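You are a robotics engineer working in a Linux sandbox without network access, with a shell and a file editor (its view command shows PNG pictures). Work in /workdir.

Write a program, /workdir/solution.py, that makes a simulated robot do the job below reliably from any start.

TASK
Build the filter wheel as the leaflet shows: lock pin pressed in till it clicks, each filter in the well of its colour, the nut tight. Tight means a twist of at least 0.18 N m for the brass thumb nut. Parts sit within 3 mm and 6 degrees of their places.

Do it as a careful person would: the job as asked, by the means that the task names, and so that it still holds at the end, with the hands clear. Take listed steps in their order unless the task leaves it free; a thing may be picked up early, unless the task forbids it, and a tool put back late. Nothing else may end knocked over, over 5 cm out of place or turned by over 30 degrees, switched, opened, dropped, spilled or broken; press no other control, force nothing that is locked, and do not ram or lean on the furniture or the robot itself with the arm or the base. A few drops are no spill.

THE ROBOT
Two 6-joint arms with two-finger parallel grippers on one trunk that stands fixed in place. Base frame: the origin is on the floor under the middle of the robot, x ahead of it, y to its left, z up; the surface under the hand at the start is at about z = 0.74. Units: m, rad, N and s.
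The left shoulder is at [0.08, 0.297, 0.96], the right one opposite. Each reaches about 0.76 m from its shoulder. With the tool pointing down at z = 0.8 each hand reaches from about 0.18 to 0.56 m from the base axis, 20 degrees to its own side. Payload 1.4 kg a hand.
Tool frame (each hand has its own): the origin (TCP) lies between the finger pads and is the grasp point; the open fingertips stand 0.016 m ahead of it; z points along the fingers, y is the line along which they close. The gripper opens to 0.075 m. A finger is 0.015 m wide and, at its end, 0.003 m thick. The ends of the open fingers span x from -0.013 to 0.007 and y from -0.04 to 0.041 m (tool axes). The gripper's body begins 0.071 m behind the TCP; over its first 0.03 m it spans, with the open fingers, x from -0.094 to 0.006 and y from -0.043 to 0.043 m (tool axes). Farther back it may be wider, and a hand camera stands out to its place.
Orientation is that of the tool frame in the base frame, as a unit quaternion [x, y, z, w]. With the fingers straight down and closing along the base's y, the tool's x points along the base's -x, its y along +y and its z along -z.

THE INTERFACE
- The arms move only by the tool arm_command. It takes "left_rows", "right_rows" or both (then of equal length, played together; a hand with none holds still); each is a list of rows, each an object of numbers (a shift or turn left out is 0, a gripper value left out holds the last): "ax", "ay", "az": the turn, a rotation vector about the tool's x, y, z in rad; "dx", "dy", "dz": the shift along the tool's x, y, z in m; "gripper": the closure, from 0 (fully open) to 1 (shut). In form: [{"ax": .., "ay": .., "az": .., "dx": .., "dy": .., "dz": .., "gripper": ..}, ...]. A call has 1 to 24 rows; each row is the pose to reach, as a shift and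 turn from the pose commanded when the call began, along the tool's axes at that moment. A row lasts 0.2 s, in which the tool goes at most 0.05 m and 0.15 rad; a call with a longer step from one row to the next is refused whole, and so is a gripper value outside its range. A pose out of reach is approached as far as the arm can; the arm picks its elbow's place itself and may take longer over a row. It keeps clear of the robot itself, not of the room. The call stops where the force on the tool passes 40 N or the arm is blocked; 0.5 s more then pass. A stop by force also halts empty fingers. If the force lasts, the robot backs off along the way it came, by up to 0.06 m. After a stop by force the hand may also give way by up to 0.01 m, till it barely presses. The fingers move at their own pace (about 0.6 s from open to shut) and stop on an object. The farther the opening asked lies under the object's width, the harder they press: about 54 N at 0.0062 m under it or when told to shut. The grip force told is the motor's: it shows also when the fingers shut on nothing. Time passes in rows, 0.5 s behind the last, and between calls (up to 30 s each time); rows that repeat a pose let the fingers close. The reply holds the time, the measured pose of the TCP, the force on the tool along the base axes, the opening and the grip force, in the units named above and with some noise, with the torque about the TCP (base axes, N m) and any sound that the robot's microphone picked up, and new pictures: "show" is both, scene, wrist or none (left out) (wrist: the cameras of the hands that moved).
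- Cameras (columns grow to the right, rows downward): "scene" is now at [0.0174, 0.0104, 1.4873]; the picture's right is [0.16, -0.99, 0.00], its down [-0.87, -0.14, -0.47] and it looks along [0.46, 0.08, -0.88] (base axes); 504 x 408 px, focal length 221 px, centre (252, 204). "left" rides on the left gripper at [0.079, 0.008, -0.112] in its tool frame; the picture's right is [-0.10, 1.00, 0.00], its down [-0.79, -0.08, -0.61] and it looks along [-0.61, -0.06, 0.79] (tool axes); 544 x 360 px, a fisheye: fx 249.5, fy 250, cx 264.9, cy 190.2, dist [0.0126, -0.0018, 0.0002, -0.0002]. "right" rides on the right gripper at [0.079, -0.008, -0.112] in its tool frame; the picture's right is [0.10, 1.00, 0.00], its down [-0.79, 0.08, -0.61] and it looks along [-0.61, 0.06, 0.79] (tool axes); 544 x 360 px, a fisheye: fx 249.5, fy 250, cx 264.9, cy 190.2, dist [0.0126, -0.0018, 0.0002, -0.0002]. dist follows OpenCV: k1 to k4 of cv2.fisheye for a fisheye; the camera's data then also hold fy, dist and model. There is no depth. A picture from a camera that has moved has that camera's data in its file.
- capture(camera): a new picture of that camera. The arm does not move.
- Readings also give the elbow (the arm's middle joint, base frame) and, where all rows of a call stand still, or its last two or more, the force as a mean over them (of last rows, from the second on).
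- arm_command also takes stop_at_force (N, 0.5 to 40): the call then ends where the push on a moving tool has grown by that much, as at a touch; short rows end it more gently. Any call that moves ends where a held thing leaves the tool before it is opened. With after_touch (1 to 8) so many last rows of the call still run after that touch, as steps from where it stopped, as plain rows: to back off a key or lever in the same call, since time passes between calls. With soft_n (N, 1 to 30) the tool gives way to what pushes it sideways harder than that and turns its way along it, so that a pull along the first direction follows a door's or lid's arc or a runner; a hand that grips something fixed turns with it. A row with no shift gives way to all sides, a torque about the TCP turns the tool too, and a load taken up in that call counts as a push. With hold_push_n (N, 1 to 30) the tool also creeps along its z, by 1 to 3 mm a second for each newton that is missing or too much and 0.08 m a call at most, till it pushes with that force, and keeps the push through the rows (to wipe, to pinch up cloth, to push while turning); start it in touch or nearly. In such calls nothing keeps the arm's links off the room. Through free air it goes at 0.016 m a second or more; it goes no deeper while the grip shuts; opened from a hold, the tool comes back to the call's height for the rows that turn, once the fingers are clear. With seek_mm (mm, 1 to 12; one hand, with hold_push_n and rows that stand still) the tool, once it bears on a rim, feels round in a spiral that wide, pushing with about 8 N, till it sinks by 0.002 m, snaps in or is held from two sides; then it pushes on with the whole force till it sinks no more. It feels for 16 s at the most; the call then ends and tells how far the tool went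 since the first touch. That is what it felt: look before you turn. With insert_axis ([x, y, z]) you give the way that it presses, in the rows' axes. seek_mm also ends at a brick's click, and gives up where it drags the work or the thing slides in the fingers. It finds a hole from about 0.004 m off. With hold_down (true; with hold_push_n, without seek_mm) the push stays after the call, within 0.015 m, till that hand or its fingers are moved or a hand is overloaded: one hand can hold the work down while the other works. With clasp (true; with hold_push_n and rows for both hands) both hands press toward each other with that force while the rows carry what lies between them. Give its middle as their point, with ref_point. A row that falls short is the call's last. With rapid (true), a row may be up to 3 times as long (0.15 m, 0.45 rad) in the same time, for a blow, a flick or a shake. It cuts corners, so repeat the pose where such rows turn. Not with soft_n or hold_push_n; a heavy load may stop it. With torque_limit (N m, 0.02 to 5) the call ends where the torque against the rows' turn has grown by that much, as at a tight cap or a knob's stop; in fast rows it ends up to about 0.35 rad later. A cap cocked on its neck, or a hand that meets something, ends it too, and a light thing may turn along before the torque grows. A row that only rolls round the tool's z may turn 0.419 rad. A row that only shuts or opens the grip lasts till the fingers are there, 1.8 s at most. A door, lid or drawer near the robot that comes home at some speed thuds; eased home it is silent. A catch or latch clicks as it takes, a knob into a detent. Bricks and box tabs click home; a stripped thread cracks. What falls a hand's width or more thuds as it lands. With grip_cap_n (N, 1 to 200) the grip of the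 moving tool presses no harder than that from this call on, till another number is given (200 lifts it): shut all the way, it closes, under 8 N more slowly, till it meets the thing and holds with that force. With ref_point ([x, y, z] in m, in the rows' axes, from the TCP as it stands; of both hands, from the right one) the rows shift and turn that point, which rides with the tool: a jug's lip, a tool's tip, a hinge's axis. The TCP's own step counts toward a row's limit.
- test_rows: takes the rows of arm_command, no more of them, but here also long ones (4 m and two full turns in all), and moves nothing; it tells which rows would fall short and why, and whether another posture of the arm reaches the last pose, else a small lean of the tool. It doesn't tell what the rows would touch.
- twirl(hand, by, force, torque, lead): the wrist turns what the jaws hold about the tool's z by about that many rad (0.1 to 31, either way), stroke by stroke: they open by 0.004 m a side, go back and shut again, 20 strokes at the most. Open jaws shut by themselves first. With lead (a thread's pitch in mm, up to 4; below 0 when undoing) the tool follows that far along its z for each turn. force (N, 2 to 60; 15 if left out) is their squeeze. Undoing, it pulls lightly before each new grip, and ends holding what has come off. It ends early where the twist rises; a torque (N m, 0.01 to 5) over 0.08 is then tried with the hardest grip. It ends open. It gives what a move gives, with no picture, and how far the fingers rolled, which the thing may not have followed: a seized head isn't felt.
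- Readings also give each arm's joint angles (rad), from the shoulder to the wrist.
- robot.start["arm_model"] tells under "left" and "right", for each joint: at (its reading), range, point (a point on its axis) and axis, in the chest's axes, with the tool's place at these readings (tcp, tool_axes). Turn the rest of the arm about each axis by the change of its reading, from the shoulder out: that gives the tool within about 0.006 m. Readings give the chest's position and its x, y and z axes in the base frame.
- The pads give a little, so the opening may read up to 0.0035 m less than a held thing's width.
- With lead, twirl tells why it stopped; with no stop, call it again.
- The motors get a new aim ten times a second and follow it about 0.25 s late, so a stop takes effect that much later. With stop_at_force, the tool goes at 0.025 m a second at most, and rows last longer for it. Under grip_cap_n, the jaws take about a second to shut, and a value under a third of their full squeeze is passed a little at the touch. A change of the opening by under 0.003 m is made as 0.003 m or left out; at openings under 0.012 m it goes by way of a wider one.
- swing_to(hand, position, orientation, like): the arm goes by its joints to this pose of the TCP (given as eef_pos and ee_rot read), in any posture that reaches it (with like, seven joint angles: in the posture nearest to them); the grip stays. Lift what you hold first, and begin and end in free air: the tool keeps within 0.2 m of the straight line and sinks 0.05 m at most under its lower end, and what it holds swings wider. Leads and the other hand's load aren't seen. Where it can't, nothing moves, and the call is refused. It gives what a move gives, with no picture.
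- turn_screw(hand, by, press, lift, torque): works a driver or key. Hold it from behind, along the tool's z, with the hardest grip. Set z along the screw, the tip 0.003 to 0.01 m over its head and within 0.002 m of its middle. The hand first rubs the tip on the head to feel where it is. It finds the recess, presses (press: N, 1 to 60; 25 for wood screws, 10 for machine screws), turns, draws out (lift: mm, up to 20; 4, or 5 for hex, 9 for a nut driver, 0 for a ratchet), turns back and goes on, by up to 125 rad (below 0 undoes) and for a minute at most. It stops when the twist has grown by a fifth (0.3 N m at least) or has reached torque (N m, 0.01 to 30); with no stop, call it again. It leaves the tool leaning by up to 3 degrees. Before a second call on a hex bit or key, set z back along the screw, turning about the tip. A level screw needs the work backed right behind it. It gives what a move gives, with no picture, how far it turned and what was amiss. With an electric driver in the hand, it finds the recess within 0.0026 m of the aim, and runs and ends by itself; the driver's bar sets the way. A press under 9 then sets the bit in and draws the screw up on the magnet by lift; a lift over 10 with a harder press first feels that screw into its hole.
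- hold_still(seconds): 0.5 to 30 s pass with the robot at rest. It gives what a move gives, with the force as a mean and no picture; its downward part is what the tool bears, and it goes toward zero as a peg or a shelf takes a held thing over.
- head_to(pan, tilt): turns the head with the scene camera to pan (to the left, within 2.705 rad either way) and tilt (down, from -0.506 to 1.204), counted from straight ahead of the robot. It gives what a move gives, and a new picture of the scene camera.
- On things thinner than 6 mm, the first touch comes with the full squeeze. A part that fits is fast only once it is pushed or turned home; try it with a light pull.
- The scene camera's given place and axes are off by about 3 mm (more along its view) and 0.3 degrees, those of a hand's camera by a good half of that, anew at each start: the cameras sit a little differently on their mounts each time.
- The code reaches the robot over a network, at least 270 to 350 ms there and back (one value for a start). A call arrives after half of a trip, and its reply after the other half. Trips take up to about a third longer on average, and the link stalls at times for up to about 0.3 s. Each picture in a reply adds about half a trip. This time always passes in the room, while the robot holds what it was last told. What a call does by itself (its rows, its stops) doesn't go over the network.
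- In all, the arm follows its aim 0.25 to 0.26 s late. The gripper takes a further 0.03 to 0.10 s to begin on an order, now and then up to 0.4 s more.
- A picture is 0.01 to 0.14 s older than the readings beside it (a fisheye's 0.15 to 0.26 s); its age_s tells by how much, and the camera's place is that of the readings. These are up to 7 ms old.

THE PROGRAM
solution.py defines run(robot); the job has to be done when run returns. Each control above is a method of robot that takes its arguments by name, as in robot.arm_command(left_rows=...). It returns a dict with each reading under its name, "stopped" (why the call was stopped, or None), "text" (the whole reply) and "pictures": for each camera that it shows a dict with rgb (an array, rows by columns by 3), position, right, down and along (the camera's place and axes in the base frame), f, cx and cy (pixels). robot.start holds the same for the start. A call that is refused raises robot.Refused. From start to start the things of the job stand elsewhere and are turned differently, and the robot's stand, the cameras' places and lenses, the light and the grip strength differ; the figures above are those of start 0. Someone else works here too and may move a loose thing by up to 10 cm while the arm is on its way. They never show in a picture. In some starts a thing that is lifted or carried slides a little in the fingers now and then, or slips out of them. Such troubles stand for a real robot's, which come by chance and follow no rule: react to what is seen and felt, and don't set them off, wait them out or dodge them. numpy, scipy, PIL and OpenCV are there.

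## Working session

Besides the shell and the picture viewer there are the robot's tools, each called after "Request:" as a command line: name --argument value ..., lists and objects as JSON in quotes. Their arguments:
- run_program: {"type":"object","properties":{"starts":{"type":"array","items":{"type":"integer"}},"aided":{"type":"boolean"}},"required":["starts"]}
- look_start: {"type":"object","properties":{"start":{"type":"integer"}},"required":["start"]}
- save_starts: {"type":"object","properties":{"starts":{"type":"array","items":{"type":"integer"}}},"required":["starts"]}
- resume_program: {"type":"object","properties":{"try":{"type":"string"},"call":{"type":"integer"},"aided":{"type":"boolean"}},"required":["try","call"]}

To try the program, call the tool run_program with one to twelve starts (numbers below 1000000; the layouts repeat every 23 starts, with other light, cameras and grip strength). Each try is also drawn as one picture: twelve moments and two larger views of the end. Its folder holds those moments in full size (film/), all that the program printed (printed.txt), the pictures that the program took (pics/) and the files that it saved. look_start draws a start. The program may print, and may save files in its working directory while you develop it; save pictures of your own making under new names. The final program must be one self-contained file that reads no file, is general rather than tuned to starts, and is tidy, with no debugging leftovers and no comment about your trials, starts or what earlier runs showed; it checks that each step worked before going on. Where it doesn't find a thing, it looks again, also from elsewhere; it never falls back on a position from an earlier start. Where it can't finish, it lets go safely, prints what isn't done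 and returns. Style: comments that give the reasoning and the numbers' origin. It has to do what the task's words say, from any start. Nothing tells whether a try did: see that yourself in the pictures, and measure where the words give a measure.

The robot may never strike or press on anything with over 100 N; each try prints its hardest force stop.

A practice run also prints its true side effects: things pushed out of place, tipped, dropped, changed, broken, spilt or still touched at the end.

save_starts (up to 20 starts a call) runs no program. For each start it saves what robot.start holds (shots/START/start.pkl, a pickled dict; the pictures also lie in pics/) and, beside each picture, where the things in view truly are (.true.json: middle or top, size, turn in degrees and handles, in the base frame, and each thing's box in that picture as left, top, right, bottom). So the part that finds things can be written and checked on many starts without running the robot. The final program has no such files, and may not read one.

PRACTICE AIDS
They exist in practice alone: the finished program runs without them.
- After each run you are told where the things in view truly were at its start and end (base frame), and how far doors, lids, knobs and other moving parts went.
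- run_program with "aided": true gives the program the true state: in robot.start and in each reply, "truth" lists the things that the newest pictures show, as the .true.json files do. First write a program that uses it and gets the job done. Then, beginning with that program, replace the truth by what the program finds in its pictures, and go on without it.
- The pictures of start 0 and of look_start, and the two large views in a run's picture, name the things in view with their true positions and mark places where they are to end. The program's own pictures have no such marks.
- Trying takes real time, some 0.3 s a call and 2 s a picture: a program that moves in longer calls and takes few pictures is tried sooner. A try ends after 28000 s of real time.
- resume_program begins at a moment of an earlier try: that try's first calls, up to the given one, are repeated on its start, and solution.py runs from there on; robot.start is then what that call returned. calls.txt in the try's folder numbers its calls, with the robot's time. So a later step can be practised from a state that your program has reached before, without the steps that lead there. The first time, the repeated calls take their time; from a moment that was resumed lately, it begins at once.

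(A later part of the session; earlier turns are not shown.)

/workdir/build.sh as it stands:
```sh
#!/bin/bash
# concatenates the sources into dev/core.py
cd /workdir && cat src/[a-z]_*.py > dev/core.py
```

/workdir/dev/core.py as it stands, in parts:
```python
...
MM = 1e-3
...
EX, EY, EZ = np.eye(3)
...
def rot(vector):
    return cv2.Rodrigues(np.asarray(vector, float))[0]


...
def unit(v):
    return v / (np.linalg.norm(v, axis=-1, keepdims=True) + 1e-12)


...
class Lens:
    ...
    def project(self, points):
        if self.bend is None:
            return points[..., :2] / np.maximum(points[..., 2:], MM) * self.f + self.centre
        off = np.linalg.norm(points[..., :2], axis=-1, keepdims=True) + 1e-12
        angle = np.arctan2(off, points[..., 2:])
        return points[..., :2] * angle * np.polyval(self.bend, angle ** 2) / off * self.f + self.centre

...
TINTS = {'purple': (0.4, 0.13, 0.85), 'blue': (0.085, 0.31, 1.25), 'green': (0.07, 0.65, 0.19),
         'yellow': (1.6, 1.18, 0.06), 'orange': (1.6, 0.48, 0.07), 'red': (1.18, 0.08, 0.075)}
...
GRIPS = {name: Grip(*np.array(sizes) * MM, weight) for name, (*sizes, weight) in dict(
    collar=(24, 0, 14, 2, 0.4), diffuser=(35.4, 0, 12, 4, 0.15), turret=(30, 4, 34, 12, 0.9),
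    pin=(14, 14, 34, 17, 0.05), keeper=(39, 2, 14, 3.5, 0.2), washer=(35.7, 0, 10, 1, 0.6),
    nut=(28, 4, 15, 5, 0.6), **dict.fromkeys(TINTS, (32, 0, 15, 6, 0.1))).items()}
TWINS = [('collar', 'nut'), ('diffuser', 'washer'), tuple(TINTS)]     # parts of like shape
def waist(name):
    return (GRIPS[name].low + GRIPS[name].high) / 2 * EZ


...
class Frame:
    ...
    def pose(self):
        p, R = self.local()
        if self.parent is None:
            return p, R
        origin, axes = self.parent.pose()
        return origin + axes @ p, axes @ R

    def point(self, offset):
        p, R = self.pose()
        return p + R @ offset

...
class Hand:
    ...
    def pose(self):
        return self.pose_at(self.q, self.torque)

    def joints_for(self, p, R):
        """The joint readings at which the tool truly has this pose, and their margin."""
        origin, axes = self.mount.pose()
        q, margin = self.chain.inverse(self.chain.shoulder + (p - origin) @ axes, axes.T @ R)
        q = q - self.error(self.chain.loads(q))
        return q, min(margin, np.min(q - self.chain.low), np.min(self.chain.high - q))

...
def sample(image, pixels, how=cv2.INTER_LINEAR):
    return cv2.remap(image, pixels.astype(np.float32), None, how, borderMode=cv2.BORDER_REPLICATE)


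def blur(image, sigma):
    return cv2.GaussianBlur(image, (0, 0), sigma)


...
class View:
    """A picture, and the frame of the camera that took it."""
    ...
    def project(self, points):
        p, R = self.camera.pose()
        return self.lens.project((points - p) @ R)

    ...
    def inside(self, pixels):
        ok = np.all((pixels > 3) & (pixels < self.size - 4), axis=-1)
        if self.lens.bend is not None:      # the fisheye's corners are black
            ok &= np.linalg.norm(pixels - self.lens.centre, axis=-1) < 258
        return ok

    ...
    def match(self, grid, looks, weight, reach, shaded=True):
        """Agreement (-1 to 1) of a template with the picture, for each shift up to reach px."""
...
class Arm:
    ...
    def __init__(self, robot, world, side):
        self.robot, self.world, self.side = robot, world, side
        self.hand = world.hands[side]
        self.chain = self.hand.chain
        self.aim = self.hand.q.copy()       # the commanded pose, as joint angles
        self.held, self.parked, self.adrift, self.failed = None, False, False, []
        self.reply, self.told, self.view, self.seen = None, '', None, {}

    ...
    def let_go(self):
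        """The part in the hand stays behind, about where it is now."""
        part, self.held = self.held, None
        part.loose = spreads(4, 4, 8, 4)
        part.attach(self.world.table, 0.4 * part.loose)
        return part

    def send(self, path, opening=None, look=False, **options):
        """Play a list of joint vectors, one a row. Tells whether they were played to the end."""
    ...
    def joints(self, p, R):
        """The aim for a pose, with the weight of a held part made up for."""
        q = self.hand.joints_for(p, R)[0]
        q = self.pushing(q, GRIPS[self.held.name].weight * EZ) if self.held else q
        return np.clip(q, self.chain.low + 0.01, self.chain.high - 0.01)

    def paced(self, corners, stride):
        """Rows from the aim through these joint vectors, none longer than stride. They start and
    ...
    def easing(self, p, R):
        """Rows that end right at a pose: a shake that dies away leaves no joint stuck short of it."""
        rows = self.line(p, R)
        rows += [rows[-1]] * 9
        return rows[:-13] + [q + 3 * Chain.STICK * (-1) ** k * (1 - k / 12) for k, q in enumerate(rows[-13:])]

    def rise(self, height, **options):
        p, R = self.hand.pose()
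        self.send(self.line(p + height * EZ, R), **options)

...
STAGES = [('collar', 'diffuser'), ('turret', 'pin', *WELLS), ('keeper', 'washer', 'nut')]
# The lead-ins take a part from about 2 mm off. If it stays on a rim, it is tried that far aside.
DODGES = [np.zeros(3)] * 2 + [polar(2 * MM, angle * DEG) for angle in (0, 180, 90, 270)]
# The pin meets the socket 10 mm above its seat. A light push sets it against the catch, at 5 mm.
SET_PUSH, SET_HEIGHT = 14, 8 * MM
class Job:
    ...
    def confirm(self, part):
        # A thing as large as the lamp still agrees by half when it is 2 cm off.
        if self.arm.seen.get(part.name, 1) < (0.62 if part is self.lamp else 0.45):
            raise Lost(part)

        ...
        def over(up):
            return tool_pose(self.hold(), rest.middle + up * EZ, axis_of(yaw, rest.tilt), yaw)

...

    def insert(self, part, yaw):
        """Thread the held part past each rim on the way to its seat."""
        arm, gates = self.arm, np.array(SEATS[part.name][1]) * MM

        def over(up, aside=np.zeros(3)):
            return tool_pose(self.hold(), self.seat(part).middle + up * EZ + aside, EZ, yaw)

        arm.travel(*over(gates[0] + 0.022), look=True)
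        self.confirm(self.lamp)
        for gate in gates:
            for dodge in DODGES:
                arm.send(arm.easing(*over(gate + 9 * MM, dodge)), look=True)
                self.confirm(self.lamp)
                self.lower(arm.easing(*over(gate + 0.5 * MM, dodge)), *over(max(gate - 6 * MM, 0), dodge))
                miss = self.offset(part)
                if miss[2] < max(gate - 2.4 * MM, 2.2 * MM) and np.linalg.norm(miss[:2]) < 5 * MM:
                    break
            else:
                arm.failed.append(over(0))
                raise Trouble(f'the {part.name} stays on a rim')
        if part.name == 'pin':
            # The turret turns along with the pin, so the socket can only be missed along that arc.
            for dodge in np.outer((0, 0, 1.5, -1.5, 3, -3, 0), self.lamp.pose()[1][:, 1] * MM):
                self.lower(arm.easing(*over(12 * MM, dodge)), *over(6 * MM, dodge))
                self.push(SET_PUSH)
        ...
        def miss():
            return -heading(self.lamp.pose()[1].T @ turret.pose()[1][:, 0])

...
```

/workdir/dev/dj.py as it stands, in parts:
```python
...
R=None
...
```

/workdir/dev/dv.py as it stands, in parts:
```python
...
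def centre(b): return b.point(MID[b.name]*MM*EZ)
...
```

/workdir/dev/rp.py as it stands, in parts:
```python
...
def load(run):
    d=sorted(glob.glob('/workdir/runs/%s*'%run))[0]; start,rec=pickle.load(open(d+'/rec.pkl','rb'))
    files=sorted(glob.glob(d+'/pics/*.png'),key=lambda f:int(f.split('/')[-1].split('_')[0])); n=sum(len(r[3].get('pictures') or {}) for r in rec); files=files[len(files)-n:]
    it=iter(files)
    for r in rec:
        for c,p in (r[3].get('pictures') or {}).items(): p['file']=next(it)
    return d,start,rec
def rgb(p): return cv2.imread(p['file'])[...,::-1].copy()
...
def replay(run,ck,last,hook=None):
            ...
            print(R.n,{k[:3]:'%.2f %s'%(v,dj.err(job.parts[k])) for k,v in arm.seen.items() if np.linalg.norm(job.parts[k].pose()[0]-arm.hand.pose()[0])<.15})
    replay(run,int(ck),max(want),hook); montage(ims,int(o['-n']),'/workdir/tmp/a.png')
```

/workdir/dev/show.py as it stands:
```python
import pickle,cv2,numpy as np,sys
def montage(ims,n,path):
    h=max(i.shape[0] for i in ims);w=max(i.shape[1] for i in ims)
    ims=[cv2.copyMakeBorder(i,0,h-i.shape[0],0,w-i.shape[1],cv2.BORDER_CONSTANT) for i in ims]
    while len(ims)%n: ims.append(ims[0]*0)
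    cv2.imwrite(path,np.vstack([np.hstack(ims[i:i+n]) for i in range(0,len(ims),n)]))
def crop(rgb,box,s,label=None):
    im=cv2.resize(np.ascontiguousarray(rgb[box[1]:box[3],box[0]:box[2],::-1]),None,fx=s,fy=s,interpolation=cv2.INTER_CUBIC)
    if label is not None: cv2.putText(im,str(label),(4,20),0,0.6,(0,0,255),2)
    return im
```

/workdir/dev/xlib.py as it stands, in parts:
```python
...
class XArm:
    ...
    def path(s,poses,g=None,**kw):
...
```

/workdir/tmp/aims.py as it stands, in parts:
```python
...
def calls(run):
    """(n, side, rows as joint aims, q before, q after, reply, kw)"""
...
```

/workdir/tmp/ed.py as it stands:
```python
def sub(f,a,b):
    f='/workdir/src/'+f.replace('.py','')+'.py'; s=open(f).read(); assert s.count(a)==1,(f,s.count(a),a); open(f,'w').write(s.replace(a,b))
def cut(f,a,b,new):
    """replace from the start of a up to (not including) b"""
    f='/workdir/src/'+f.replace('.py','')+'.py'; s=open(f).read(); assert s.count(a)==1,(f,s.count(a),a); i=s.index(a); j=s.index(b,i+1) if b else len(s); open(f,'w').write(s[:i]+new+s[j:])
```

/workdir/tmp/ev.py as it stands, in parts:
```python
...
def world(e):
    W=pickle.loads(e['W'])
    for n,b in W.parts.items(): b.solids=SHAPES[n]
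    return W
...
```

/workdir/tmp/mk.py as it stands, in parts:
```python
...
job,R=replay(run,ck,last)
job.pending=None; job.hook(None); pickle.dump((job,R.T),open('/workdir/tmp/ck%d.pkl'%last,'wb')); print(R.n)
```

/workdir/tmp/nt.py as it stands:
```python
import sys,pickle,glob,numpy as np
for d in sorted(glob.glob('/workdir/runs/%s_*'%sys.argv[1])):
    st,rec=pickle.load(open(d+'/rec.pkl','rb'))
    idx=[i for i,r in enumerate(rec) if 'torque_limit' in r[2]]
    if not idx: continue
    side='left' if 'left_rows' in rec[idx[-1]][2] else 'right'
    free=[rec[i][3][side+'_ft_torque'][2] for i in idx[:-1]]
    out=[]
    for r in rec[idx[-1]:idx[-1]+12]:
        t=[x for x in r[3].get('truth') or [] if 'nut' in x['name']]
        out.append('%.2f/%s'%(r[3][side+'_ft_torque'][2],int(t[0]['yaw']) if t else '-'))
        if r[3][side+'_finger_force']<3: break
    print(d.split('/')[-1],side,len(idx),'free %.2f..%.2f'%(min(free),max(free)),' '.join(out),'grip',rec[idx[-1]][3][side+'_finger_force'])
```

```bash
cd /workdir; python3 - <<'E'
import sys; sys.path.insert(0,'/workdir/tmp')
from ed import *
sub('d_arm',"""        self.held, self.parked, self.adrift, self.failed = None, False, False, []
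""","""        self.droop = np.zeros(6)            # how far the joints stay behind it with the present load
        self.held, self.parked, self.adrift, self.failed = None, False, False, []
""")
sub('d_arm',"part, self.held = self.held, None\n","part, self.held, self.droop = self.held, None, np.zeros(6)\n")
sub('d_arm',"return np.clip(q, self.chain.low + 0.01, self.chain.high - 0.01)\n\n    def paced","return np.clip(q + self.droop, self.chain.low + 0.01, self.chain.high - 0.01)\n\n    def paced")
sub('d_arm',"""    def rise(self""",'''    def hover(self, p, R):
        """Ease to a pose in free air and look. What the joints still lack is added to further aims."""
        wanted = self.hand.joints_for(p, R)[0]
        self.send(self.easing(p, R), look=True)
        self.droop = np.clip(self.droop + wanted - self.hand.q, -0.04, 0.04)

    def rise(self''')
cut('f_job',"# The lead-ins take","# The pin meets","""# The lead-ins take a part from about 2 mm off. If it stays on a rim, it is tried that far ahead of
# the hand or aside, and then farther along the camera's line of sight, where a picture tells least.
DODGES = np.array([(0, 0, 0), (0, 0, 0), (2, 0, 0), (-2, 0, 0), (0, 2, 0), (0, -2, 0), (4.5, 0, 0), (-4.5, 0, 0)]) * MM
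""")
sub('f_job',"""        for gate in gates:
            for dodge in DODGES:
                arm.send(arm.easing(*over(gate + 9 * MM, dodge)), look=True)
                self.confirm(self.lamp)
""","""        for gate in gates:
            for dodge in DODGES @ rot(-yaw * EZ):
                if gate == gates[0]:
                    self.centre(lambda: over(gate + 9 * MM, dodge))
                else:
                    arm.send(arm.easing(*over(gate + 9 * MM, dodge)), look=True)
""")
sub('f_job',"np.linalg.norm(miss[:2]) < 5 * MM:\n                    break","np.linalg.norm(miss[:2]) < 7 * MM:\n                    break")
sub('f_job',"""    def insert(self, part, yaw):""",'''    def centre(self, goal):
        """Over the lamp, correct the hand till it is within 1 mm of the pose that goal() gives."""
        for _ in range(3):
            self.arm.hover(*goal())
            self.confirm(self.lamp)
            if np.linalg.norm((goal()[0] - self.arm.hand.pose()[0])[:2]) < 1 * MM:
                return

    def insert(self, part, yaw):''')
sub('b_shapes',"turret=(30, 4, 34, 12, 0.9)","turret=(30, 4, 34, 12, 2.6)")
sub('b_shapes',"washer=(35.7, 0, 10, 1, 0.6)","washer=(35.7, 0, 10, 1, 0.25)")
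sub('b_shapes',"(32, 0, 15, 6, 0.1)","(32, 0, 15, 6, 0.35)")
E
./build.sh; ./L 038_start14 | sed -n '/STEP blue/,/STEP green/p' | head -70
```

```text
STEP blue #180 err [ 4.  4. -2.]
 SLIDE left [0.01 0.04 0.  ] {'c': array([ 0.67, -0.  ,  0.75]), 'yaw': -174.0, 'tilt': 0, 'z': [0.74, 0.756]}
  confirm #190 blue 0.63 [  4.4   2.3 -10.4]
  slid [  4.4   2.3 -10.4] {'c': array([0.67, 0.02, 0.76]), 'yaw': -162.0, 'tilt': 90, 'z': [0.738, 0.774]}
STEP blue #190 err [  4.   2. -10.]
 grip left merit 0.7 tilt 0>0 to [0.54 0.04 0.8 ]
  confirm #193 blue 0.57 [  4.3   2.7 -10.4]
  confirm #194 blue 0.45 [  4.3   2.7 -10.4]
>> Setback: the blue is not where it was
RECOVER #197 the blue is not where it was
 LOCATE blue {'c': array([0.67, 0.02, 0.76]), 'yaw': -161.0, 'tilt': 90, 'z': [0.734, 0.778]}
  inspect #202 0.89 [678.24  21.79   0.  ] tilt 90
 located [ 3.8  4.8 -2.6] tilt 90 {'c': array([0.67, 0.02, 0.76]), 'yaw': -161.0, 'tilt': 90, 'z': [0.734, 0.778]}
STEP blue #211 err [ 4.  5. -3.]
 SLIDE left [-0.07  0.12  0.  ] {'c': array([0.67, 0.02, 0.76]), 'yaw': -161.0, 'tilt': 90, 'z': [0.734, 0.778]}
  confirm #222 blue 0.49 [1.7 4.6 5.1]
  slid [1.7 4.6 5.1] {'c': array([0.66, 0.04, 0.75]), 'yaw': -165.0, 'tilt': 180, 'z': [0.74, 0.756]}
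STEP blue #222 err [2. 5. 5.]
 SLIDE left [-0.02  0.14  0.  ] {'c': array([0.66, 0.04, 0.75]), 'yaw': -165.0, 'tilt': 180, 'z': [0.74, 0.756]}
  confirm #226 blue 0.57 [3.2 6.9 5.1]
  confirm #227 blue 0.64 [2.8 7.  5.1]
  slid [2.9 7.4 5. ] {'c': array([0.66, 0.04, 0.75]), 'yaw': -165.0, 'tilt': 180, 'z': [0.74, 0.756]}
STEP blue #234 err [3. 7. 5.]
 SLIDE left [-0.02  0.14  0.  ] {'c': array([0.66, 0.04, 0.75]), 'yaw': -165.0, 'tilt': 180, 'z': [0.74, 0.756]}
  confirm #238 blue 0.25 [2.9 7.4 5. ]
>> Setback: the blue is not where it was
RECOVER #238 the blue is not where it was
 LOCATE blue {'c': array([0.66, 0.04, 0.75]), 'yaw': -165.0, 'tilt': 180, 'z': [0.74, 0.756]}
  inspect #242 0.94 [667.64  38.6    0.  ] tilt 0
 located [ 4.3  2.9 -2.8] tilt 0 {'c': array([0.66, 0.04, 0.75]), 'yaw': -165.0, 'tilt': 180, 'z': [0.74, 0.756]}
STEP blue #248 err [ 4.  3. -3.]
 grip left merit 1.5 tilt 0>0 to [0.54 0.04 0.8 ]
  held #255 lean 47 open 30.6 agr 0.75 err [ 4.6  3.3 -3.3] tilt 2 true 180
  above #260 bel [ 0.2 -2.4 11. ] t0 true [ 1.  -3.  10.8] t178 agr 0.83 lamp 0.76
  lower #261 bel [-0.2 -0.4  0.2] t0 true [ 0.  -1.  -0.2] t179 agr 0.80 lamp 0.73
  seated blue True 0.47 #264 bel [ 0. -0. -0.] t0 true [ 1.   0.  -0.2] t180 agr 0.81 lamp 0.81
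STEP green #264 err [ 5.  3. -3.]
```

```bash
cd /workdir; grep -h -A0 -E "SLIDE|slid " runs/03[0-8]_*/log.txt | wc -l; for d in runs/03[0-8]_*; do n=$(grep -c SLIDE $d/log.txt); [ $n -gt 0 ] && { echo $d; grep -E "SLIDE|  slid " $d/log.txt | sed -E "s/'yaw': [-0-9.]+,//; s/array//" | cut -c1-170; }; done
```

```text
89
runs/032_start14
 SLIDE left [0.01 0.04 0.  ] {'c': ([ 0.67, -0.  ,  0.75]),  'tilt': 0, 'z': [0.74, 0.756]}
  slid [ 5.2  2.8 -4. ] {'c': ([0.67, 0.  , 0.75]),  'tilt': 0, 'z': [0.74, 0.756]}
 SLIDE left [0.01 0.04 0.  ] {'c': ([0.67, 0.  , 0.75]),  'tilt': 0, 'z': [0.74, 0.756]}
  slid [ 4.5  3.7 -4. ] {'c': ([0.67, 0.  , 0.75]),  'tilt': 0, 'z': [0.74, 0.756]}
 SLIDE left [0.01 0.04 0.  ] {'c': ([0.67, 0.  , 0.75]),  'tilt': 0, 'z': [0.74, 0.756]}
  slid [ 4.8  3.6 -4. ] {'c': ([0.67, 0.  , 0.75]),  'tilt': 0, 'z': [0.74, 0.756]}
 SLIDE left [0.01 0.04 0.  ] {'c': ([0.67, 0.  , 0.75]),  'tilt': 0, 'z': [0.74, 0.756]}
  slid [ 4.9  3.1 -4. ] {'c': ([0.67, 0.  , 0.75]),  'tilt': 0, 'z': [0.74, 0.756]}
 SLIDE left [0.01 0.04 0.  ] {'c': ([0.67, 0.  , 0.75]),  'tilt': 0, 'z': [0.74, 0.756]}
  slid [ 4.9  3.8 -3.9] {'c': ([0.67, 0.  , 0.75]),  'tilt': 0, 'z': [0.74, 0.756]}
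 SLIDE left [0.01 0.04 0.  ] {'c': ([0.67, 0.  , 0.75]),  'tilt': 0, 'z': [0.74, 0.756]}
  slid [ 5.1  3.6 -3.9] {'c': ([0.67, 0.  , 0.75]),  'tilt': 0, 'z': [0.74, 0.756]}
 SLIDE left [0.01 0.04 0.  ] {'c': ([0.67, 0.  , 0.75]),  'tilt': 0, 'z': [0.74, 0.756]}
  slid [ 4.7  3.2 -3.9] {'c': ([0.67, 0.  , 0.75]),  'tilt': 0, 'z': [0.74, 0.756]}
 SLIDE left [0.01 0.04 0.  ] {'c': ([0.67, 0.  , 0.75]),  'tilt': 0, 'z': [0.74, 0.756]}
  slid [ 4.8  3.6 -3.8] {'c': ([0.67, 0.  , 0.75]),  'tilt': 0, 'z': [0.74, 0.756]}
 SLIDE left [0.01 0.04 0.  ] {'c': ([0.67, 0.  , 0.75]),  'tilt': 0, 'z': [0.74, 0.756]}
  slid [ 5.   3.8 -3.8] {'c': ([0.67, 0.  , 0.75]),  'tilt': 0, 'z': [0.74, 0.756]}
 SLIDE left [0.01 0.04 0.  ] {'c': ([0.67, 0.  , 0.75]),  'tilt': 0, 'z': [0.74, 0.756]}
  slid [ 4.2  3.8 -3.8] {'c': ([ 0.67, -0.  ,  0.75]),  'tilt': 0, 'z': [0.74, 0.756]}
 SLIDE right [ 0.01 -0.04  0.  ] {'c': ([ 0.67, -0.  ,  0.75]),  'tilt': 0, 'z': [0.74, 0.756]}
  slid [ 4.4  4.3 -3.7] {'c': ([ 0.67, -0.03,  0.75]),  'tilt': 0, 'z': [0.74, 0.756]}
 SLIDE right [ 0.01 -0.07  0.  ] {'c': ([ 0.67, -0.03,  0.75]),  'tilt': 0, 'z': [0.74, 0.756]}
  slid [ 3.5  4.3 -3.8] {'c': ([ 0.68, -0.08,  0.75]),  'tilt': 0, 'z': [0.74, 0.756]}
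 SLIDE right [ 0.01 -0.04  0.  ] {'c': ([ 0.64, -0.06,  0.75]),  'tilt': 0, 'z': [0.74, 0.756]}
  slid [ 4.7  4.3 -4. ] {'c': ([ 0.64, -0.08,  0.75]),  'tilt': 0, 'z': [0.74, 0.756]}
runs/032_start3
 SLIDE right [-0.04 -0.    0.  ] {'c': ([ 0.76, -0.16,  0.74]),  'tilt': 0, 'z': [0.74, 0.75]}
  slid [-4.4  1.3 -3.5] {'c': ([ 0.76, -0.16,  0.74]),  'tilt': 0, 'z': [0.74, 0.75]}
 SLIDE right [-0.04 -0.    0.  ] {'c': ([ 0.76, -0.16,  0.74]),  'tilt': 0, 'z': [0.74, 0.75]}
  slid [-1.3  1.9 -3.5] {'c': ([ 0.72, -0.16,  0.74]),  'tilt': 0, 'z': [0.74, 0.75]}
 SLIDE right [-0.04 -0.    0.  ] {'c': ([ 0.73, -0.16,  0.74]),  'tilt': 0, 'z': [0.74, 0.75]}
  slid [-1.7  2.3 -3.9] {'c': ([ 0.7 , -0.16,  0.74]),  'tilt': 0, 'z': [0.74, 0.75]}
runs/038_start14
 SLIDE left [0.01 0.04 0.  ] {'c': ([ 0.67, -0.  ,  0.75]),  'tilt': 0, 'z': [0.74, 0.756]}
  slid [  4.4   2.3 -10.4] {'c': ([0.67, 0.02, 0.76]),  'tilt': 90, 'z': [0.738, 0.774]}
 SLIDE left [-0.07  0.12  0.  ] {'c': ([0.67, 0.02, 0.76]),  'tilt': 90, 'z': [0.734, 0.778]}
  slid [1.7 4.6 5.1] {'c': ([0.66, 0.04, 0.75]),  'tilt': 180, 'z': [0.74, 0.756]}
 SLIDE left [-0.02  0.14  0.  ] {'c': ([0.66, 0.04, 0.75]),  'tilt': 180, 'z': [0.74, 0.756]}
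  slid [2.9 7.4 5. ] {'c': ([0.66, 0.04, 0.75]),  'tilt': 180, 'z': [0.74, 0.756]}
 SLIDE left [-0.02  0.14  0.  ] {'c': ([0.66, 0.04, 0.75]),  'tilt': 180, 'z': [0.74, 0.756]}
runs/038_start3
 SLIDE right [-0.04 -0.    0.  ] {'c': ([ 0.76, -0.16,  0.74]),  'tilt': 0, 'z': [0.74, 0.75]}
  slid [-0.4  1.7 -2.3] {'c': ([ 0.75, -0.16,  0.74]),  'tilt': 0, 'z': [0.74, 0.75]}
 SLIDE right [-0.04 -0.    0.  ] {'c': ([ 0.75, -0.16,  0.74]),  'tilt': 0, 'z': [0.74, 0.75]}
  slid [ 0.6  1.8 -2.3] {'c': ([ 0.75, -0.16,  0.74]),  'tilt': 0, 'z': [0.74, 0.75]}
 SLIDE right [-0.04 -0.    0.  ] {'c': ([ 0.75, -0.16,  0.74]),  'tilt': 0, 'z': [0.74, 0.75]}
  slid [-0.3  1.7 -2.1] {'c': ([ 0.71, -0.17,  0.74]),  'tilt': 0, 'z': [0.74, 0.75]}grep: runs/033_start14/log.txt: No such file or directory
bash: [: -gt: unary operator expected
grep: runs/033_start2/log.txt: No such file or directory
bash: [: -gt: unary operator expected
grep: runs/033_start3/log.txt: No such file or directory
bash: [: -gt: unary operator expected
```

```bash
cd /workdir; grep END runs/038_start14/log.txt; ./L 038_start14 -a | sed -n '/STEP blue #180/,/STEP blue #190/p' | cut -c1-220; ls runs/038_start14/pics | sed -n '95,150p' | tr '\n' ' '; for d in runs/03[58]_*; do grep END $d/log.txt | grep -oE "[a-z]{3} \[[^]]*\] t[0-9]{2,3}" | sed "s|^|$d |"; done
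```

```text
END ok done 13 calls 567 real 3644 | tur [ 1. -0.  0.] t0 pin [ 0.  -0.  -0.5] t0 pur [ 0.  -0.  -0.2] t0 blu [ 0.   0.  -0.2] t180 gre [ 0.   0.  -0.2] t0 yel [-0.   0.  -0.2] t0 ora [-0.   0.  -0.2] t0 red [ 0.   0.  -0.2] t0 kee [ 0.  0. -0.] t0 was [ 0.  0. -0.] t0 nut [ 0.  0. -6.] t0
STEP blue #180 err [ 4.  4. -2.]
 SLIDE left [0.01 0.04 0.  ] {'c': array([ 0.67, -0.  ,  0.75]), 'yaw': -174.0, 'tilt': 0, 'z': [0.74, 0.756]}
  #181  left=5 t 629.0 F [-3.3, 2.1, -0.1] open 0.0422 0.2  
  #182  left=21 t 634.1 F [-6.0, 2.8, 0.5] open 0.0598 0.1  
  #183  left=8 t 636.5 F [0.5, -0.2, 1.5] open 0.0598 0.1  
  #184  left=6 t 639.0 F [0.3, 0.2, 0.3] open 0.0598 0.1  
  #185  left=4 t 641.7 F [1.8, -0.4, -0.8] open 0.0 36.9  
  #186  left=24 t 647.4 F [-3.1, 1.9, 7.8] open 0.0 36.8  
  #187  left=4 t 649.0 F [-0.5, 0.7, 6.2] open 0.0 36.4  
  #188  left=11 t 652.5 F [4.5, -1.6, 3.7] open 0.0 36.6  
  #189  left=9 t 655.1 F [-0.3, -0.4, -0.5] open 0.0 36.3  
  #190  left=6 t 657.5 F [2.5, -1.2, -0.1] open 0.0595 0.2  
  confirm #190 blue 0.63 [  4.4   2.3 -10.4]
  slid [  4.4   2.3 -10.4] {'c': array([0.67, 0.02, 0.76]), 'yaw': -162.0, 'tilt': 90, 'z': [0.738, 0.774]}
STEP blue #190 err [  4.   2. -10.]
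101_left.json 101_left.png 108_right.json 108_right.png 109_right.json 109_right.png 113_right.json 113_right.png 116_right.json 116_right.png 120_right.json 120_right.png 121_right.json 121_right.png 124_right.json 124_right.png 125_right.json 125_right.png 127_right.json 127_right.png 128_right.json 128_right.png 131_right.json 131_right.png 137_left.json 137_left.png 141_left.json 141_left.png 142_left.json 142_left.png 143_left.json 143_left.png 145_left.json 145_left.png 146_left.json 146_left.png 151_left.json 151_left.png 152_left.json 152_left.png 155_left.json 155_left.png 156_left.json 156_left.png 161_left.json 161_left.png 167_right.json 167_right.png 168_right.json 168_right.png 169_right.json 169_right.png 171_right.json 171_right.png 172_right.json 172_right.png runs/038_start14 blu [ 0.   0.  -0.2] t180
```

```bash
cd /workdir; ls runs/038_start14/pics | grep png | awk -F_ '$1>=178 && $1<=266' | tr '\n' ' '; cat dev/rp.py | head -50; head -c 600 runs/038_start14/pics/183_left.json; grep -n "pics\|picture" dev/dv.py | head
```

```text
178_right.png 179_right.png 180_right.png 181_right.png 185_right.png 188_right.png 189_right.png 190_right.png 193_right.png 194_right.png 195_right.png 196_right.png 199_right.png 206_left.png 207_left.png 208_left.png 211_left.png 212_left.png 215_left.png 216_left.png 217_left.png 220_left.png 224_left.png 225_left.png 228_left.png 232_left.png 235_left.png 236_left.png 237_left.png 243_left.png 245_left.png 247_left.png 251_left.png 255_scene.png 258_left.png 259_left.png 262_left.png """Offline replay: python dev/rp.py RUN CK first last [-o calls...]; overlays go to tmp/a.png"""
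import sys,glob,os; sys.path.insert(0,'/workdir/dev')
import dj
from dj import *
class Stop(BaseException): pass
def load(run):
    d=sorted(glob.glob('/workdir/runs/%s*'%run))[0]; start,rec=pickle.load(open(d+'/rec.pkl','rb'))
    files=sorted(glob.glob(d+'/pics/*.png'),key=lambda f:int(f.split('/')[-1].split('_')[0])); n=sum(len(r[3].get('pictures') or {}) for r in rec); files=files[len(files)-n:]
    it=iter(files)
    for r in rec:
        for c,p in (r[3].get('pictures') or {}).items(): p['file']=next(it)
    return d,start,rec
def rgb(p): return cv2.imread(p['file'])[...,::-1].copy()
class Fake:
    Refused=Exception
    def __init__(s,start,rec,n,last): s.start=start; s.rec={r[0]:r for r in rec}; s.n=n; s.last=last
    def __getattr__(s,name):
        def call(**kw):
            s.n+=1
            if s.n>s.last or s.n not in s.rec: raise Stop
            n,nm,k,r=s.rec[s.n]
            if nm!=name or {a:len(b) for a,b in k.items() if a.endswith('rows')}.keys()!={a:0 for a in kw if a.endswith('rows')}.keys() or k.get('show')!=kw.get('show'): print('diverged at',n); raise Stop
            r=dict(r)
            if r.get('pictures'): r['pictures']={c:{**p,'rgb':rgb(p)} for c,p in r['pictures'].items()}
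            return r
        return call
def replay(run,ck,last,hook=None):
    d,start,rec=load(run); os.makedirs('/workdir/tmp/rp',exist_ok=True); os.chdir('/workdir/tmp/rp'); open('log.txt','w')
    R=dj.R=Rec(Fake(start,rec,ck,last)); R.now={}; core.print=lambda *a: R.say('>>',*a)
    if ck:
        job,T=pickle.load(open(d+'/ck%d.pkl'%ck,'rb')); R.T=T; R.n=ck; job.hook(R)
        for n,b in job.parts.items(): b.solids=SHAPES[n]
    else: job=DJob(R)
    take=Arm.take
    def t(a,reply):
        take(a,reply)
        if hook and reply.get('pictures'): hook(job,a,R,reply['pictures'][a.side])
    Arm.take=t
    try: job.resume() if ck else job.build()
    except Stop: pass
    finally: Arm.take=take
    return job,R
if __name__=='__main__':
    a=sys.argv[1:]; o={'-c':'0,0,544,360','-s':'1','-n':'3'}
    for k in list(o):
        if k in a: i=a.index(k); o[k]=a[i+1]; del a[i:i+2]
    run,ck,*want=a; want=list(map(int,want)); ims=[]; s=int(o['-s']); x0,y0,x1,y1=[s*int(v) for v in o['-c'].split(',')]
    def hook(job,arm,R,p):
        if R.n in want:
            im=overlay(job.world,arm.view,p['rgb'],s)[y0:y1,x0:x1].copy(); cv2.putText(im,str(R.n),(4,20),0,.6,(0,0,255),2); ims.append(im)
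32:    """Wraps the robot: logs every call, keeps the truth and the pictures."""
42:                txt=' | '.join(l for l in r['text'].split('\n') if l.strip() and 'joints allow' not in l and not l.startswith(('left_','right_','chest','head pan','t:','truth','pictures')))
60:        v=s.W.head_view(s.robot.head_to(pan=.15,tilt=1.0)['pictures']['scene']); s.W.find_table_edge(v); lay_truth(s.W,s.robot.T); s.W.observe(v)head: cannot open 'runs/038_start14/pics/183_left.json' for reading: No such file or directory
```

```bash
cd /workdir; cat > tmp/pv.py <<'E'
"""pv.py RUN calls... [-c x0,y0,x1,y1] [-s scale] [-n cols]: plain pictures of calls -> tmp/a.png"""
import sys; sys.path.insert(0,'/workdir/dev')
from rp import *
a=sys.argv[1:]; o={'-c':'0,0,544,360','-s':'1','-n':'3'}
for k in list(o):
    if k in a: i=a.index(k); o[k]=a[i+1]; del a[i:i+2]
d,start,rec=load(a[0]); s=float(o['-s']); x0,y0,x1,y1=map(int,o['-c'].split(',')); ims=[]
for n,_,_,r in rec:
    if str(n) in a[1:]:
        for p in (r.get('pictures') or {}).values():
            im=np.zeros((408,544,3),np.uint8); q=cv2.imread(p['file']); im[:q.shape[0],:q.shape[1]]=q
            im=cv2.resize(im[y0:y1,x0:x1],None,fx=s,fy=s,interpolation=cv2.INTER_CUBIC); cv2.putText(im,str(n),(4,20),0,.6,(0,0,255),2); ims.append(im)
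c=int(o['-n']); ims+=[0*ims[0]]*(-len(ims)%c)
cv2.imwrite('/workdir/tmp/a.png',np.vstack([np.hstack(ims[i:i+c]) for i in range(0,len(ims),c)]))
E
python3 tmp/pv.py 038_start14 184 187 190 194 222 227 238 243 252 -c 150,70,400,270 -s 1.8
```

```text
(no output)
```

View /workdir/tmp/a.png

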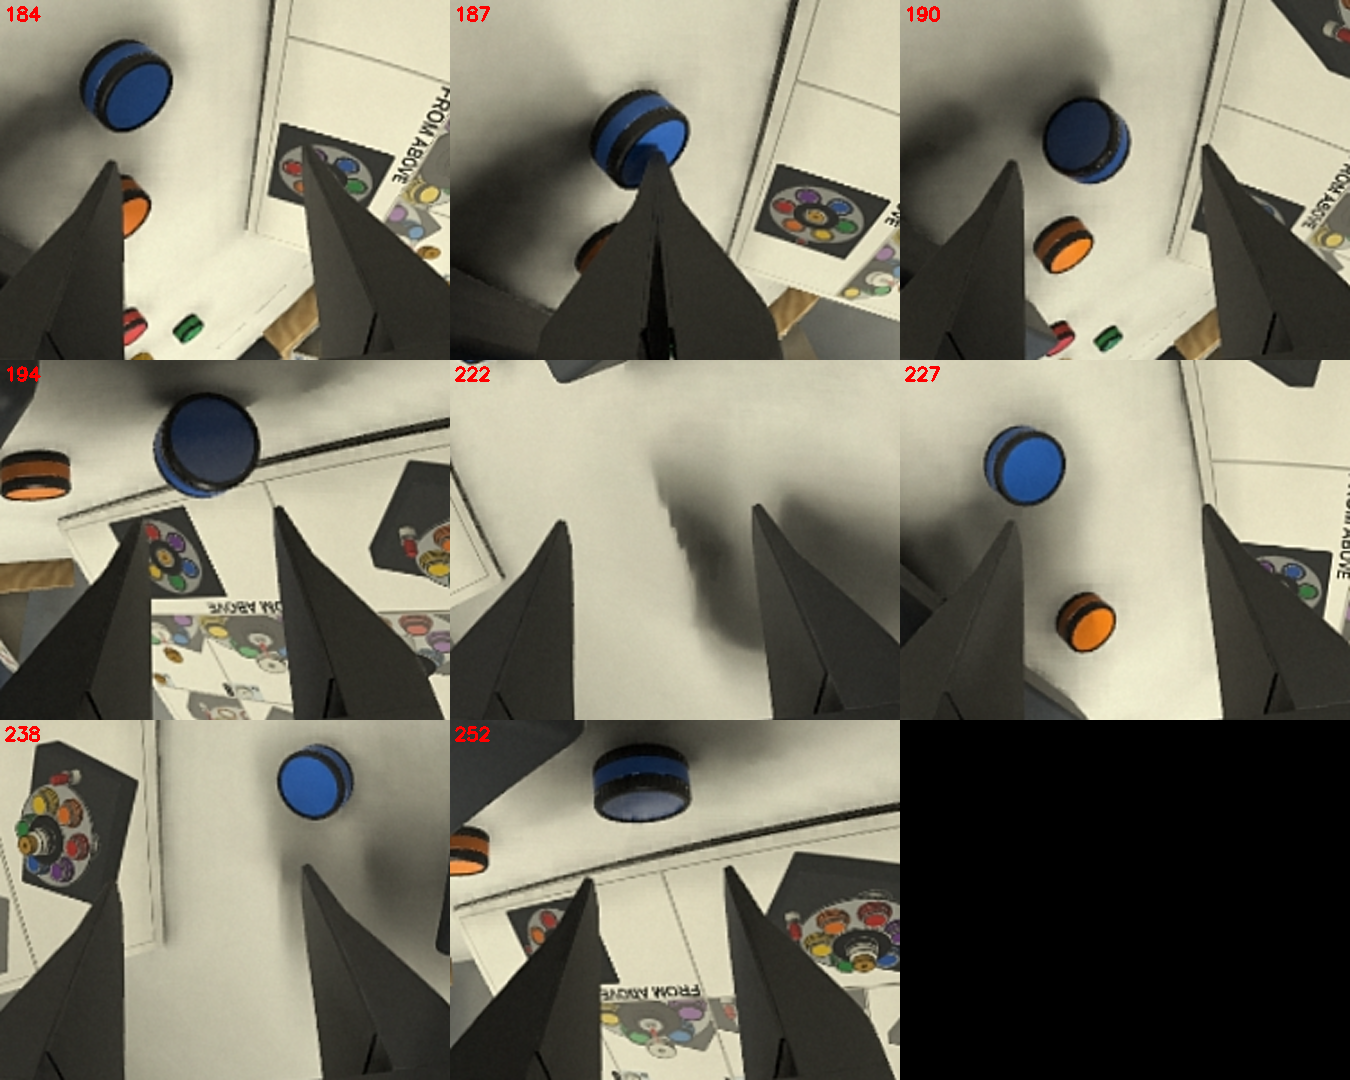

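```bash
cd /workdir; mkdir -p tmp/old && cp runs/038_start14/core_used.py tmp/old/core.py; head -12 dev/dv.py; cat > tmp/fc1.py <<'E'
import sys; sys.path.insert(0,'/workdir/tmp/old'); import core; sys.path.insert(0,'/workdir/dev')
from rp import *
import re
out=[]
def hook(job,arm,R,p):
    v=arm.view
    for n in TINTS:
        c=job.parts[n]
        if c.known and c.parent is job.world.table and arm.seen.get(n,0)>.55 and n in R.T:
            mid=c.point(waist(n)); eye,Rc=v.camera.pose()
            if np.linalg.norm(eye-mid)<.3:
                out.append(dict(run=run,call=R.n,name=n,pose=c.pose(),cam=(eye,Rc),pic={k:x for k,x in p.items() if k!='rgb'},true=R.T[n]['tilt'],agr=arm.seen[n]))
jobs=[]
for d in sorted(glob.glob('/workdir/runs/038_*')):
    run=d.split('/')[-1]
    for l in open(d+'/log.txt'):
        m=re.match(r'STEP (\w+) #(\d+)',l)
        if m and m[1] in TINTS: jobs.append((run,int(m[2]),int(m[2])+7))
jobs+=[('038_start14',197,211),('038_start14',238,248)]
import io,contextlib
for run,a,b in jobs:
    try:
        with contextlib.redirect_stdout(io.StringIO()): replay(run+'/' if 0 else run,a,b,hook)
    except Exception as e: print(run,a,repr(e)[:80])
pickle.dump(out,open('/workdir/tmp/fc.pkl','wb')); print(len(out))
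E
sed -i "s|d=sorted(glob.glob('/workdir/runs/%s\*'%run))\[0\]|d=sorted(glob.glob('/workdir/runs/%s*'%run))[0]|" dev/rp.py; time OMP_NUM_THREADS=1 timeout 560 python3 tmp/fc1.py
```

```text
import sys,pickle,time; sys.path.insert(0,'/workdir/dev')
from core import *
from show import montage
np.set_printoptions(linewidth=200,suppress=True,precision=2)
NAMES={'filter viewer lamp':'lamp','filter turret':'turret','brass collar':'collar','opal diffuser':'diffuser','lock pin':'pin','pin holder':'holder','keeper ring':'keeper','thick washer':'washer','brass thumb nut':'nut',**{c+' filter cell':c for c in TINTS}}
def truth(T):
    o={}
    for t in T:
        if t['name'] in NAMES:
            n=NAMES[t['name']]; c=np.array(t['centre'],float)
            if n=='turret': c=c-polar(.01,t['yaw']*DEG)
            if n=='lamp': c=c-polar(.002,t['yaw']*DEG)Traceback (most recent call last):
  File "/workdir/tmp/fc1.py", line 1, in <module>
    import sys; sys.path.insert(0,'/workdir/tmp/old'); import core; sys.path.insert(0,'/workdir/dev')
                                                       ^^^^^^^^^^^
  File "/workdir/tmp/old/core.py", line 6, in <module>
    from scipy.optimize import linear_sum_assignment
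    from ._optimize import *
    from scipy.linalg import cholesky, issymmetric, LinAlgError
    from ._cythonized_array_utils import *
  File "scipy/linalg/_cythonized_array_utils.pyx", line 11, in init scipy.linalg._cythonized_array_utils
    from scipy._lib._array_api import (Array, array_namespace, is_lazy_array,
                                       is_numpy, is_marray, xp_result_device,
                                       xp_size, xp_result_type)
    from scipy._lib.array_api_compat import (
    ...<11 lines>...
    )
    from numpy import *  # noqa: F403  # pyright: ignore[reportWildcardImportFromLibrary]
    ^^^^^^^^^^^^^^^^^^^
  File "<frozen importlib._bootstrap>", line 1418, in _handle_fromlist
  File "<frozen importlib._bootstrap>", line 1420, in _handle_fromlist
    import numpy.testing as testing
    from ._private import extbuild
    import pathlib
    from ._local import *
    import ntpath
  File "<frozen importlib._bootstrap>", line 1360, in _find_and_load
  File "<frozen importlib._bootstrap>", line 1331, in _find_and_load_unlocked
  File "<frozen importlib._bootstrap>", line 935, in _load_unlocked
  File "<frozen importlib._bootstrap>", line 1176, in exec_module
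  File "<frozen ntpath>", line 172, in <module>
  File "/workdir/tmp/nt.py", line 2, in <module>
    for d in sorted(glob.glob('/workdir/runs/%s_*'%sys.argv[1])):
                                                   ~~~~~~~~^^^
IndexError: list index out of range

real	0m0.375s
user	0m0.232s
sys	0m0.051s
```

```bash
cd /workdir; mv tmp/nt.py tmp/nt0.py; time OMP_NUM_THREADS=1 timeout 570 python3 tmp/fc1.py
```

```text
444
real	5m35.652s
user	5m27.823s
sys	0m2.171s
```

```bash
cd /workdir; cat > tmp/fc2.py <<'E'
import sys; sys.path.insert(0,'/workdir/dev')
from rp import *
out=pickle.load(open('/workdir/tmp/fc.pkl','rb'))
class Fx:
    def __init__(s,p): s.p=p
    def pose(s): return s.p
def width(view,pose,name):
    p,R=pose; middle=p+R@waist(name); axis=R[:,2]
    sight=unit(view.camera.pose()[0]-middle); facing=sight@axis
    across=unit(np.cross(axis,sight))
    x,y=np.meshgrid(np.arange(-17,17.1,.2)*MM,np.arange(-4,4.1,1)*MM)
    face=middle+np.sign(facing)*7.5*MM*axis+x[...,None]*across+y[...,None]*np.cross(axis,across)
    shade=sample(view.light,view.project(face),cv2.INTER_CUBIC)@TINTS[name]
    slope=np.gradient(cv2.blur(shade,(5,3)),axis=1)
    h=x.shape[1]//2
    w=x[0,h+slope[:,h:].argmin(1)]-x[0,slope[:,:h].argmax(1)]
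    return facing,np.percentile(w,70)/MM,view.inside(view.project(face)).all()
rows=[]
for o in out:
    v=View({**o['pic'],'rgb':rgb(o['pic'])},Fx(o['cam']))
    f,w,ins=width(v,o['pose'],o['name']); d=np.linalg.norm(o['cam'][0]-o['pose'][0])
    rows.append((o['run'],o['call'],o['name'],o['true'],round(np.degrees(np.arccos(o['pose'][1][2,2]))),round(d,3),round(f,2),round(w,1),round(float(o['agr']),2),bool(ins)))
pickle.dump(rows,open('/workdir/tmp/fcr.pkl','wb'))
for r in rows:
    if r[3]: print(*r)
A=np.array([r[5:] for r in rows if not r[3] and not r[4]>5 and r[-1]],float)
for d0,d1 in((0,.16),(.16,.22),(.22,.3)):
    for f0,f1 in((0,.35),(.35,.6),(.6,1.01)):
        m=(A[:,0]>d0)&(A[:,0]<=d1)&(A[:,1]>f0)&(A[:,1]<=f1)
        if m.any(): print(d0,d1,f0,f1,m.sum(),np.percentile(A[m,2],[0,5,50,95,100]))
for n in TINTS: print(n,np.percentile([r[7] for r in rows if r[2]==n and not r[3] and r[5]<.22],[0,5,50,95,100]))
E
python3 tmp/fc2.py
```

```text
038_start14 193 blue 90 0 0.166 0.51 31.3 0.57 True
038_start14 214 blue 90 90 0.195 0.05 24.4 0.83 True
038_start14 215 blue 90 90 0.175 0.05 9.4 0.79 True
038_start14 218 blue 90 90 0.153 0.06 25.8 0.77 True
038_start14 226 blue 180 90 0.205 0.47 18.5 0.57 True
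038_start14 227 blue 180 90 0.185 0.52 17.1 0.64 True
038_start14 251 blue 180 0 0.174 0.57 28.0 0.88 True
038_start14 252 blue 180 0 0.155 0.41 27.7 0.84 True
038_start14 253 blue 180 0 0.144 0.23 24.5 0.76 True
038_start2 141 purple 90 90 0.189 -0.43 25.6 0.76 True
038_start2 142 purple 90 90 0.159 -0.51 25.9 0.71 True
038_start2 143 purple 90 90 0.136 -0.6 26.1 0.57 True
038_start2 158 purple 90 90 0.209 0.06 2.2 0.86 True
038_start2 159 purple 90 90 0.172 0.07 2.6 0.88 True
038_start2 160 purple 90 90 0.146 0.1 15.9 0.85 True
038_start3 195 blue 90 90 0.206 0.02 3.4 0.87 True
038_start3 196 blue 90 90 0.17 0.03 3.2 0.86 True
038_start3 197 blue 90 90 0.142 0.01 8.2 0.85 True
0 0.16 0 0.35 28 [14.   18.92 25.75 29.27 31.4 ]
0 0.16 0.35 0.6 34 [25.5  25.83 26.25 29.54 29.9 ]
0 0.16 0.6 1.01 30 [26.2  26.2  26.45 26.8  28.4 ]
0.16 0.22 0 0.35 19 [14.8  18.04 25.   26.04 26.4 ]
0.16 0.22 0.35 0.6 61 [14.  25.4 26.1 26.6 27.9]
0.16 0.22 0.6 1.01 133 [17.  26.  26.3 26.6 28. ]
0.22 0.3 0 0.35 28 [11.5  13.7  24.6  26.09 26.7 ]
0.22 0.3 0.35 0.6 52 [12.4  13.53 25.8  26.4  26.8 ]
0.22 0.3 0.6 1.01 23 [12.9  17.59 26.3  26.6  26.8 ]
purple [22.   25.58 26.3  27.9  29.3 ]
blue [17.8  22.48 26.2  26.44 29.9 ]
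green [25.2  25.57 26.45 29.29 31.4 ]
yellow [14.   24.81 26.3  26.8  27.8 ]
orange [14.   25.13 26.2  26.5  27.7 ]
red [14.8  23.64 26.2  26.58 29.4 ]
```

```bash
cd /workdir; cat > tmp/fc3.py <<'E'
import sys; sys.path.insert(0,'/workdir/dev')
from rp import *
out=pickle.load(open('/workdir/tmp/fc.pkl','rb')); rows=pickle.load(open('/workdir/tmp/fcr.pkl','rb'))
class Fx:
    def __init__(s,p): s.p=p
    def pose(s): return s.p
ims=[]
sel=[(o,r) for o,r in zip(out,rows) if not r[3] and r[6]>.5 and r[5]<.23 and abs(r[7]-26.3)>.6][:14]
sel+=[(o,r) for o,r in zip(out,rows) if r[3]==180]
sel+=[(o,r) for o,r in zip(out,rows) if r[0]=='038_start14' and r[2]=='blue' and not r[3]][:5]
for o,r in sel:
    v=View({**o['pic'],'rgb':rgb(o['pic'])},Fx(o['cam'])); c=v.project(o['pose'][0]+o['pose'][1]@waist('blue'))
    h=int(.026/r[5]*250); im=cv2.getRectSubPix(cv2.imread(o['pic']['file']),(2*h,2*h),tuple(c)); im=cv2.resize(im,(220,220),interpolation=cv2.INTER_CUBIC)
    cv2.putText(im,'%s#%d t%d'%(r[0][9:],r[1],r[3]),(2,12),0,.45,(0,0,255),1); cv2.putText(im,'%.2f %.1f'%(r[6],r[7]),(2,214),0,.45,(0,0,255),1); ims.append(im)
ims+=[0*ims[0]]*(-len(ims)%6)
cv2.imwrite('/workdir/tmp/a.png',np.vstack([np.hstack(ims[i:i+6]) for i in range(0,len(ims),6)]))
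E
python3 tmp/fc3.py
```

```text
(no output)
```

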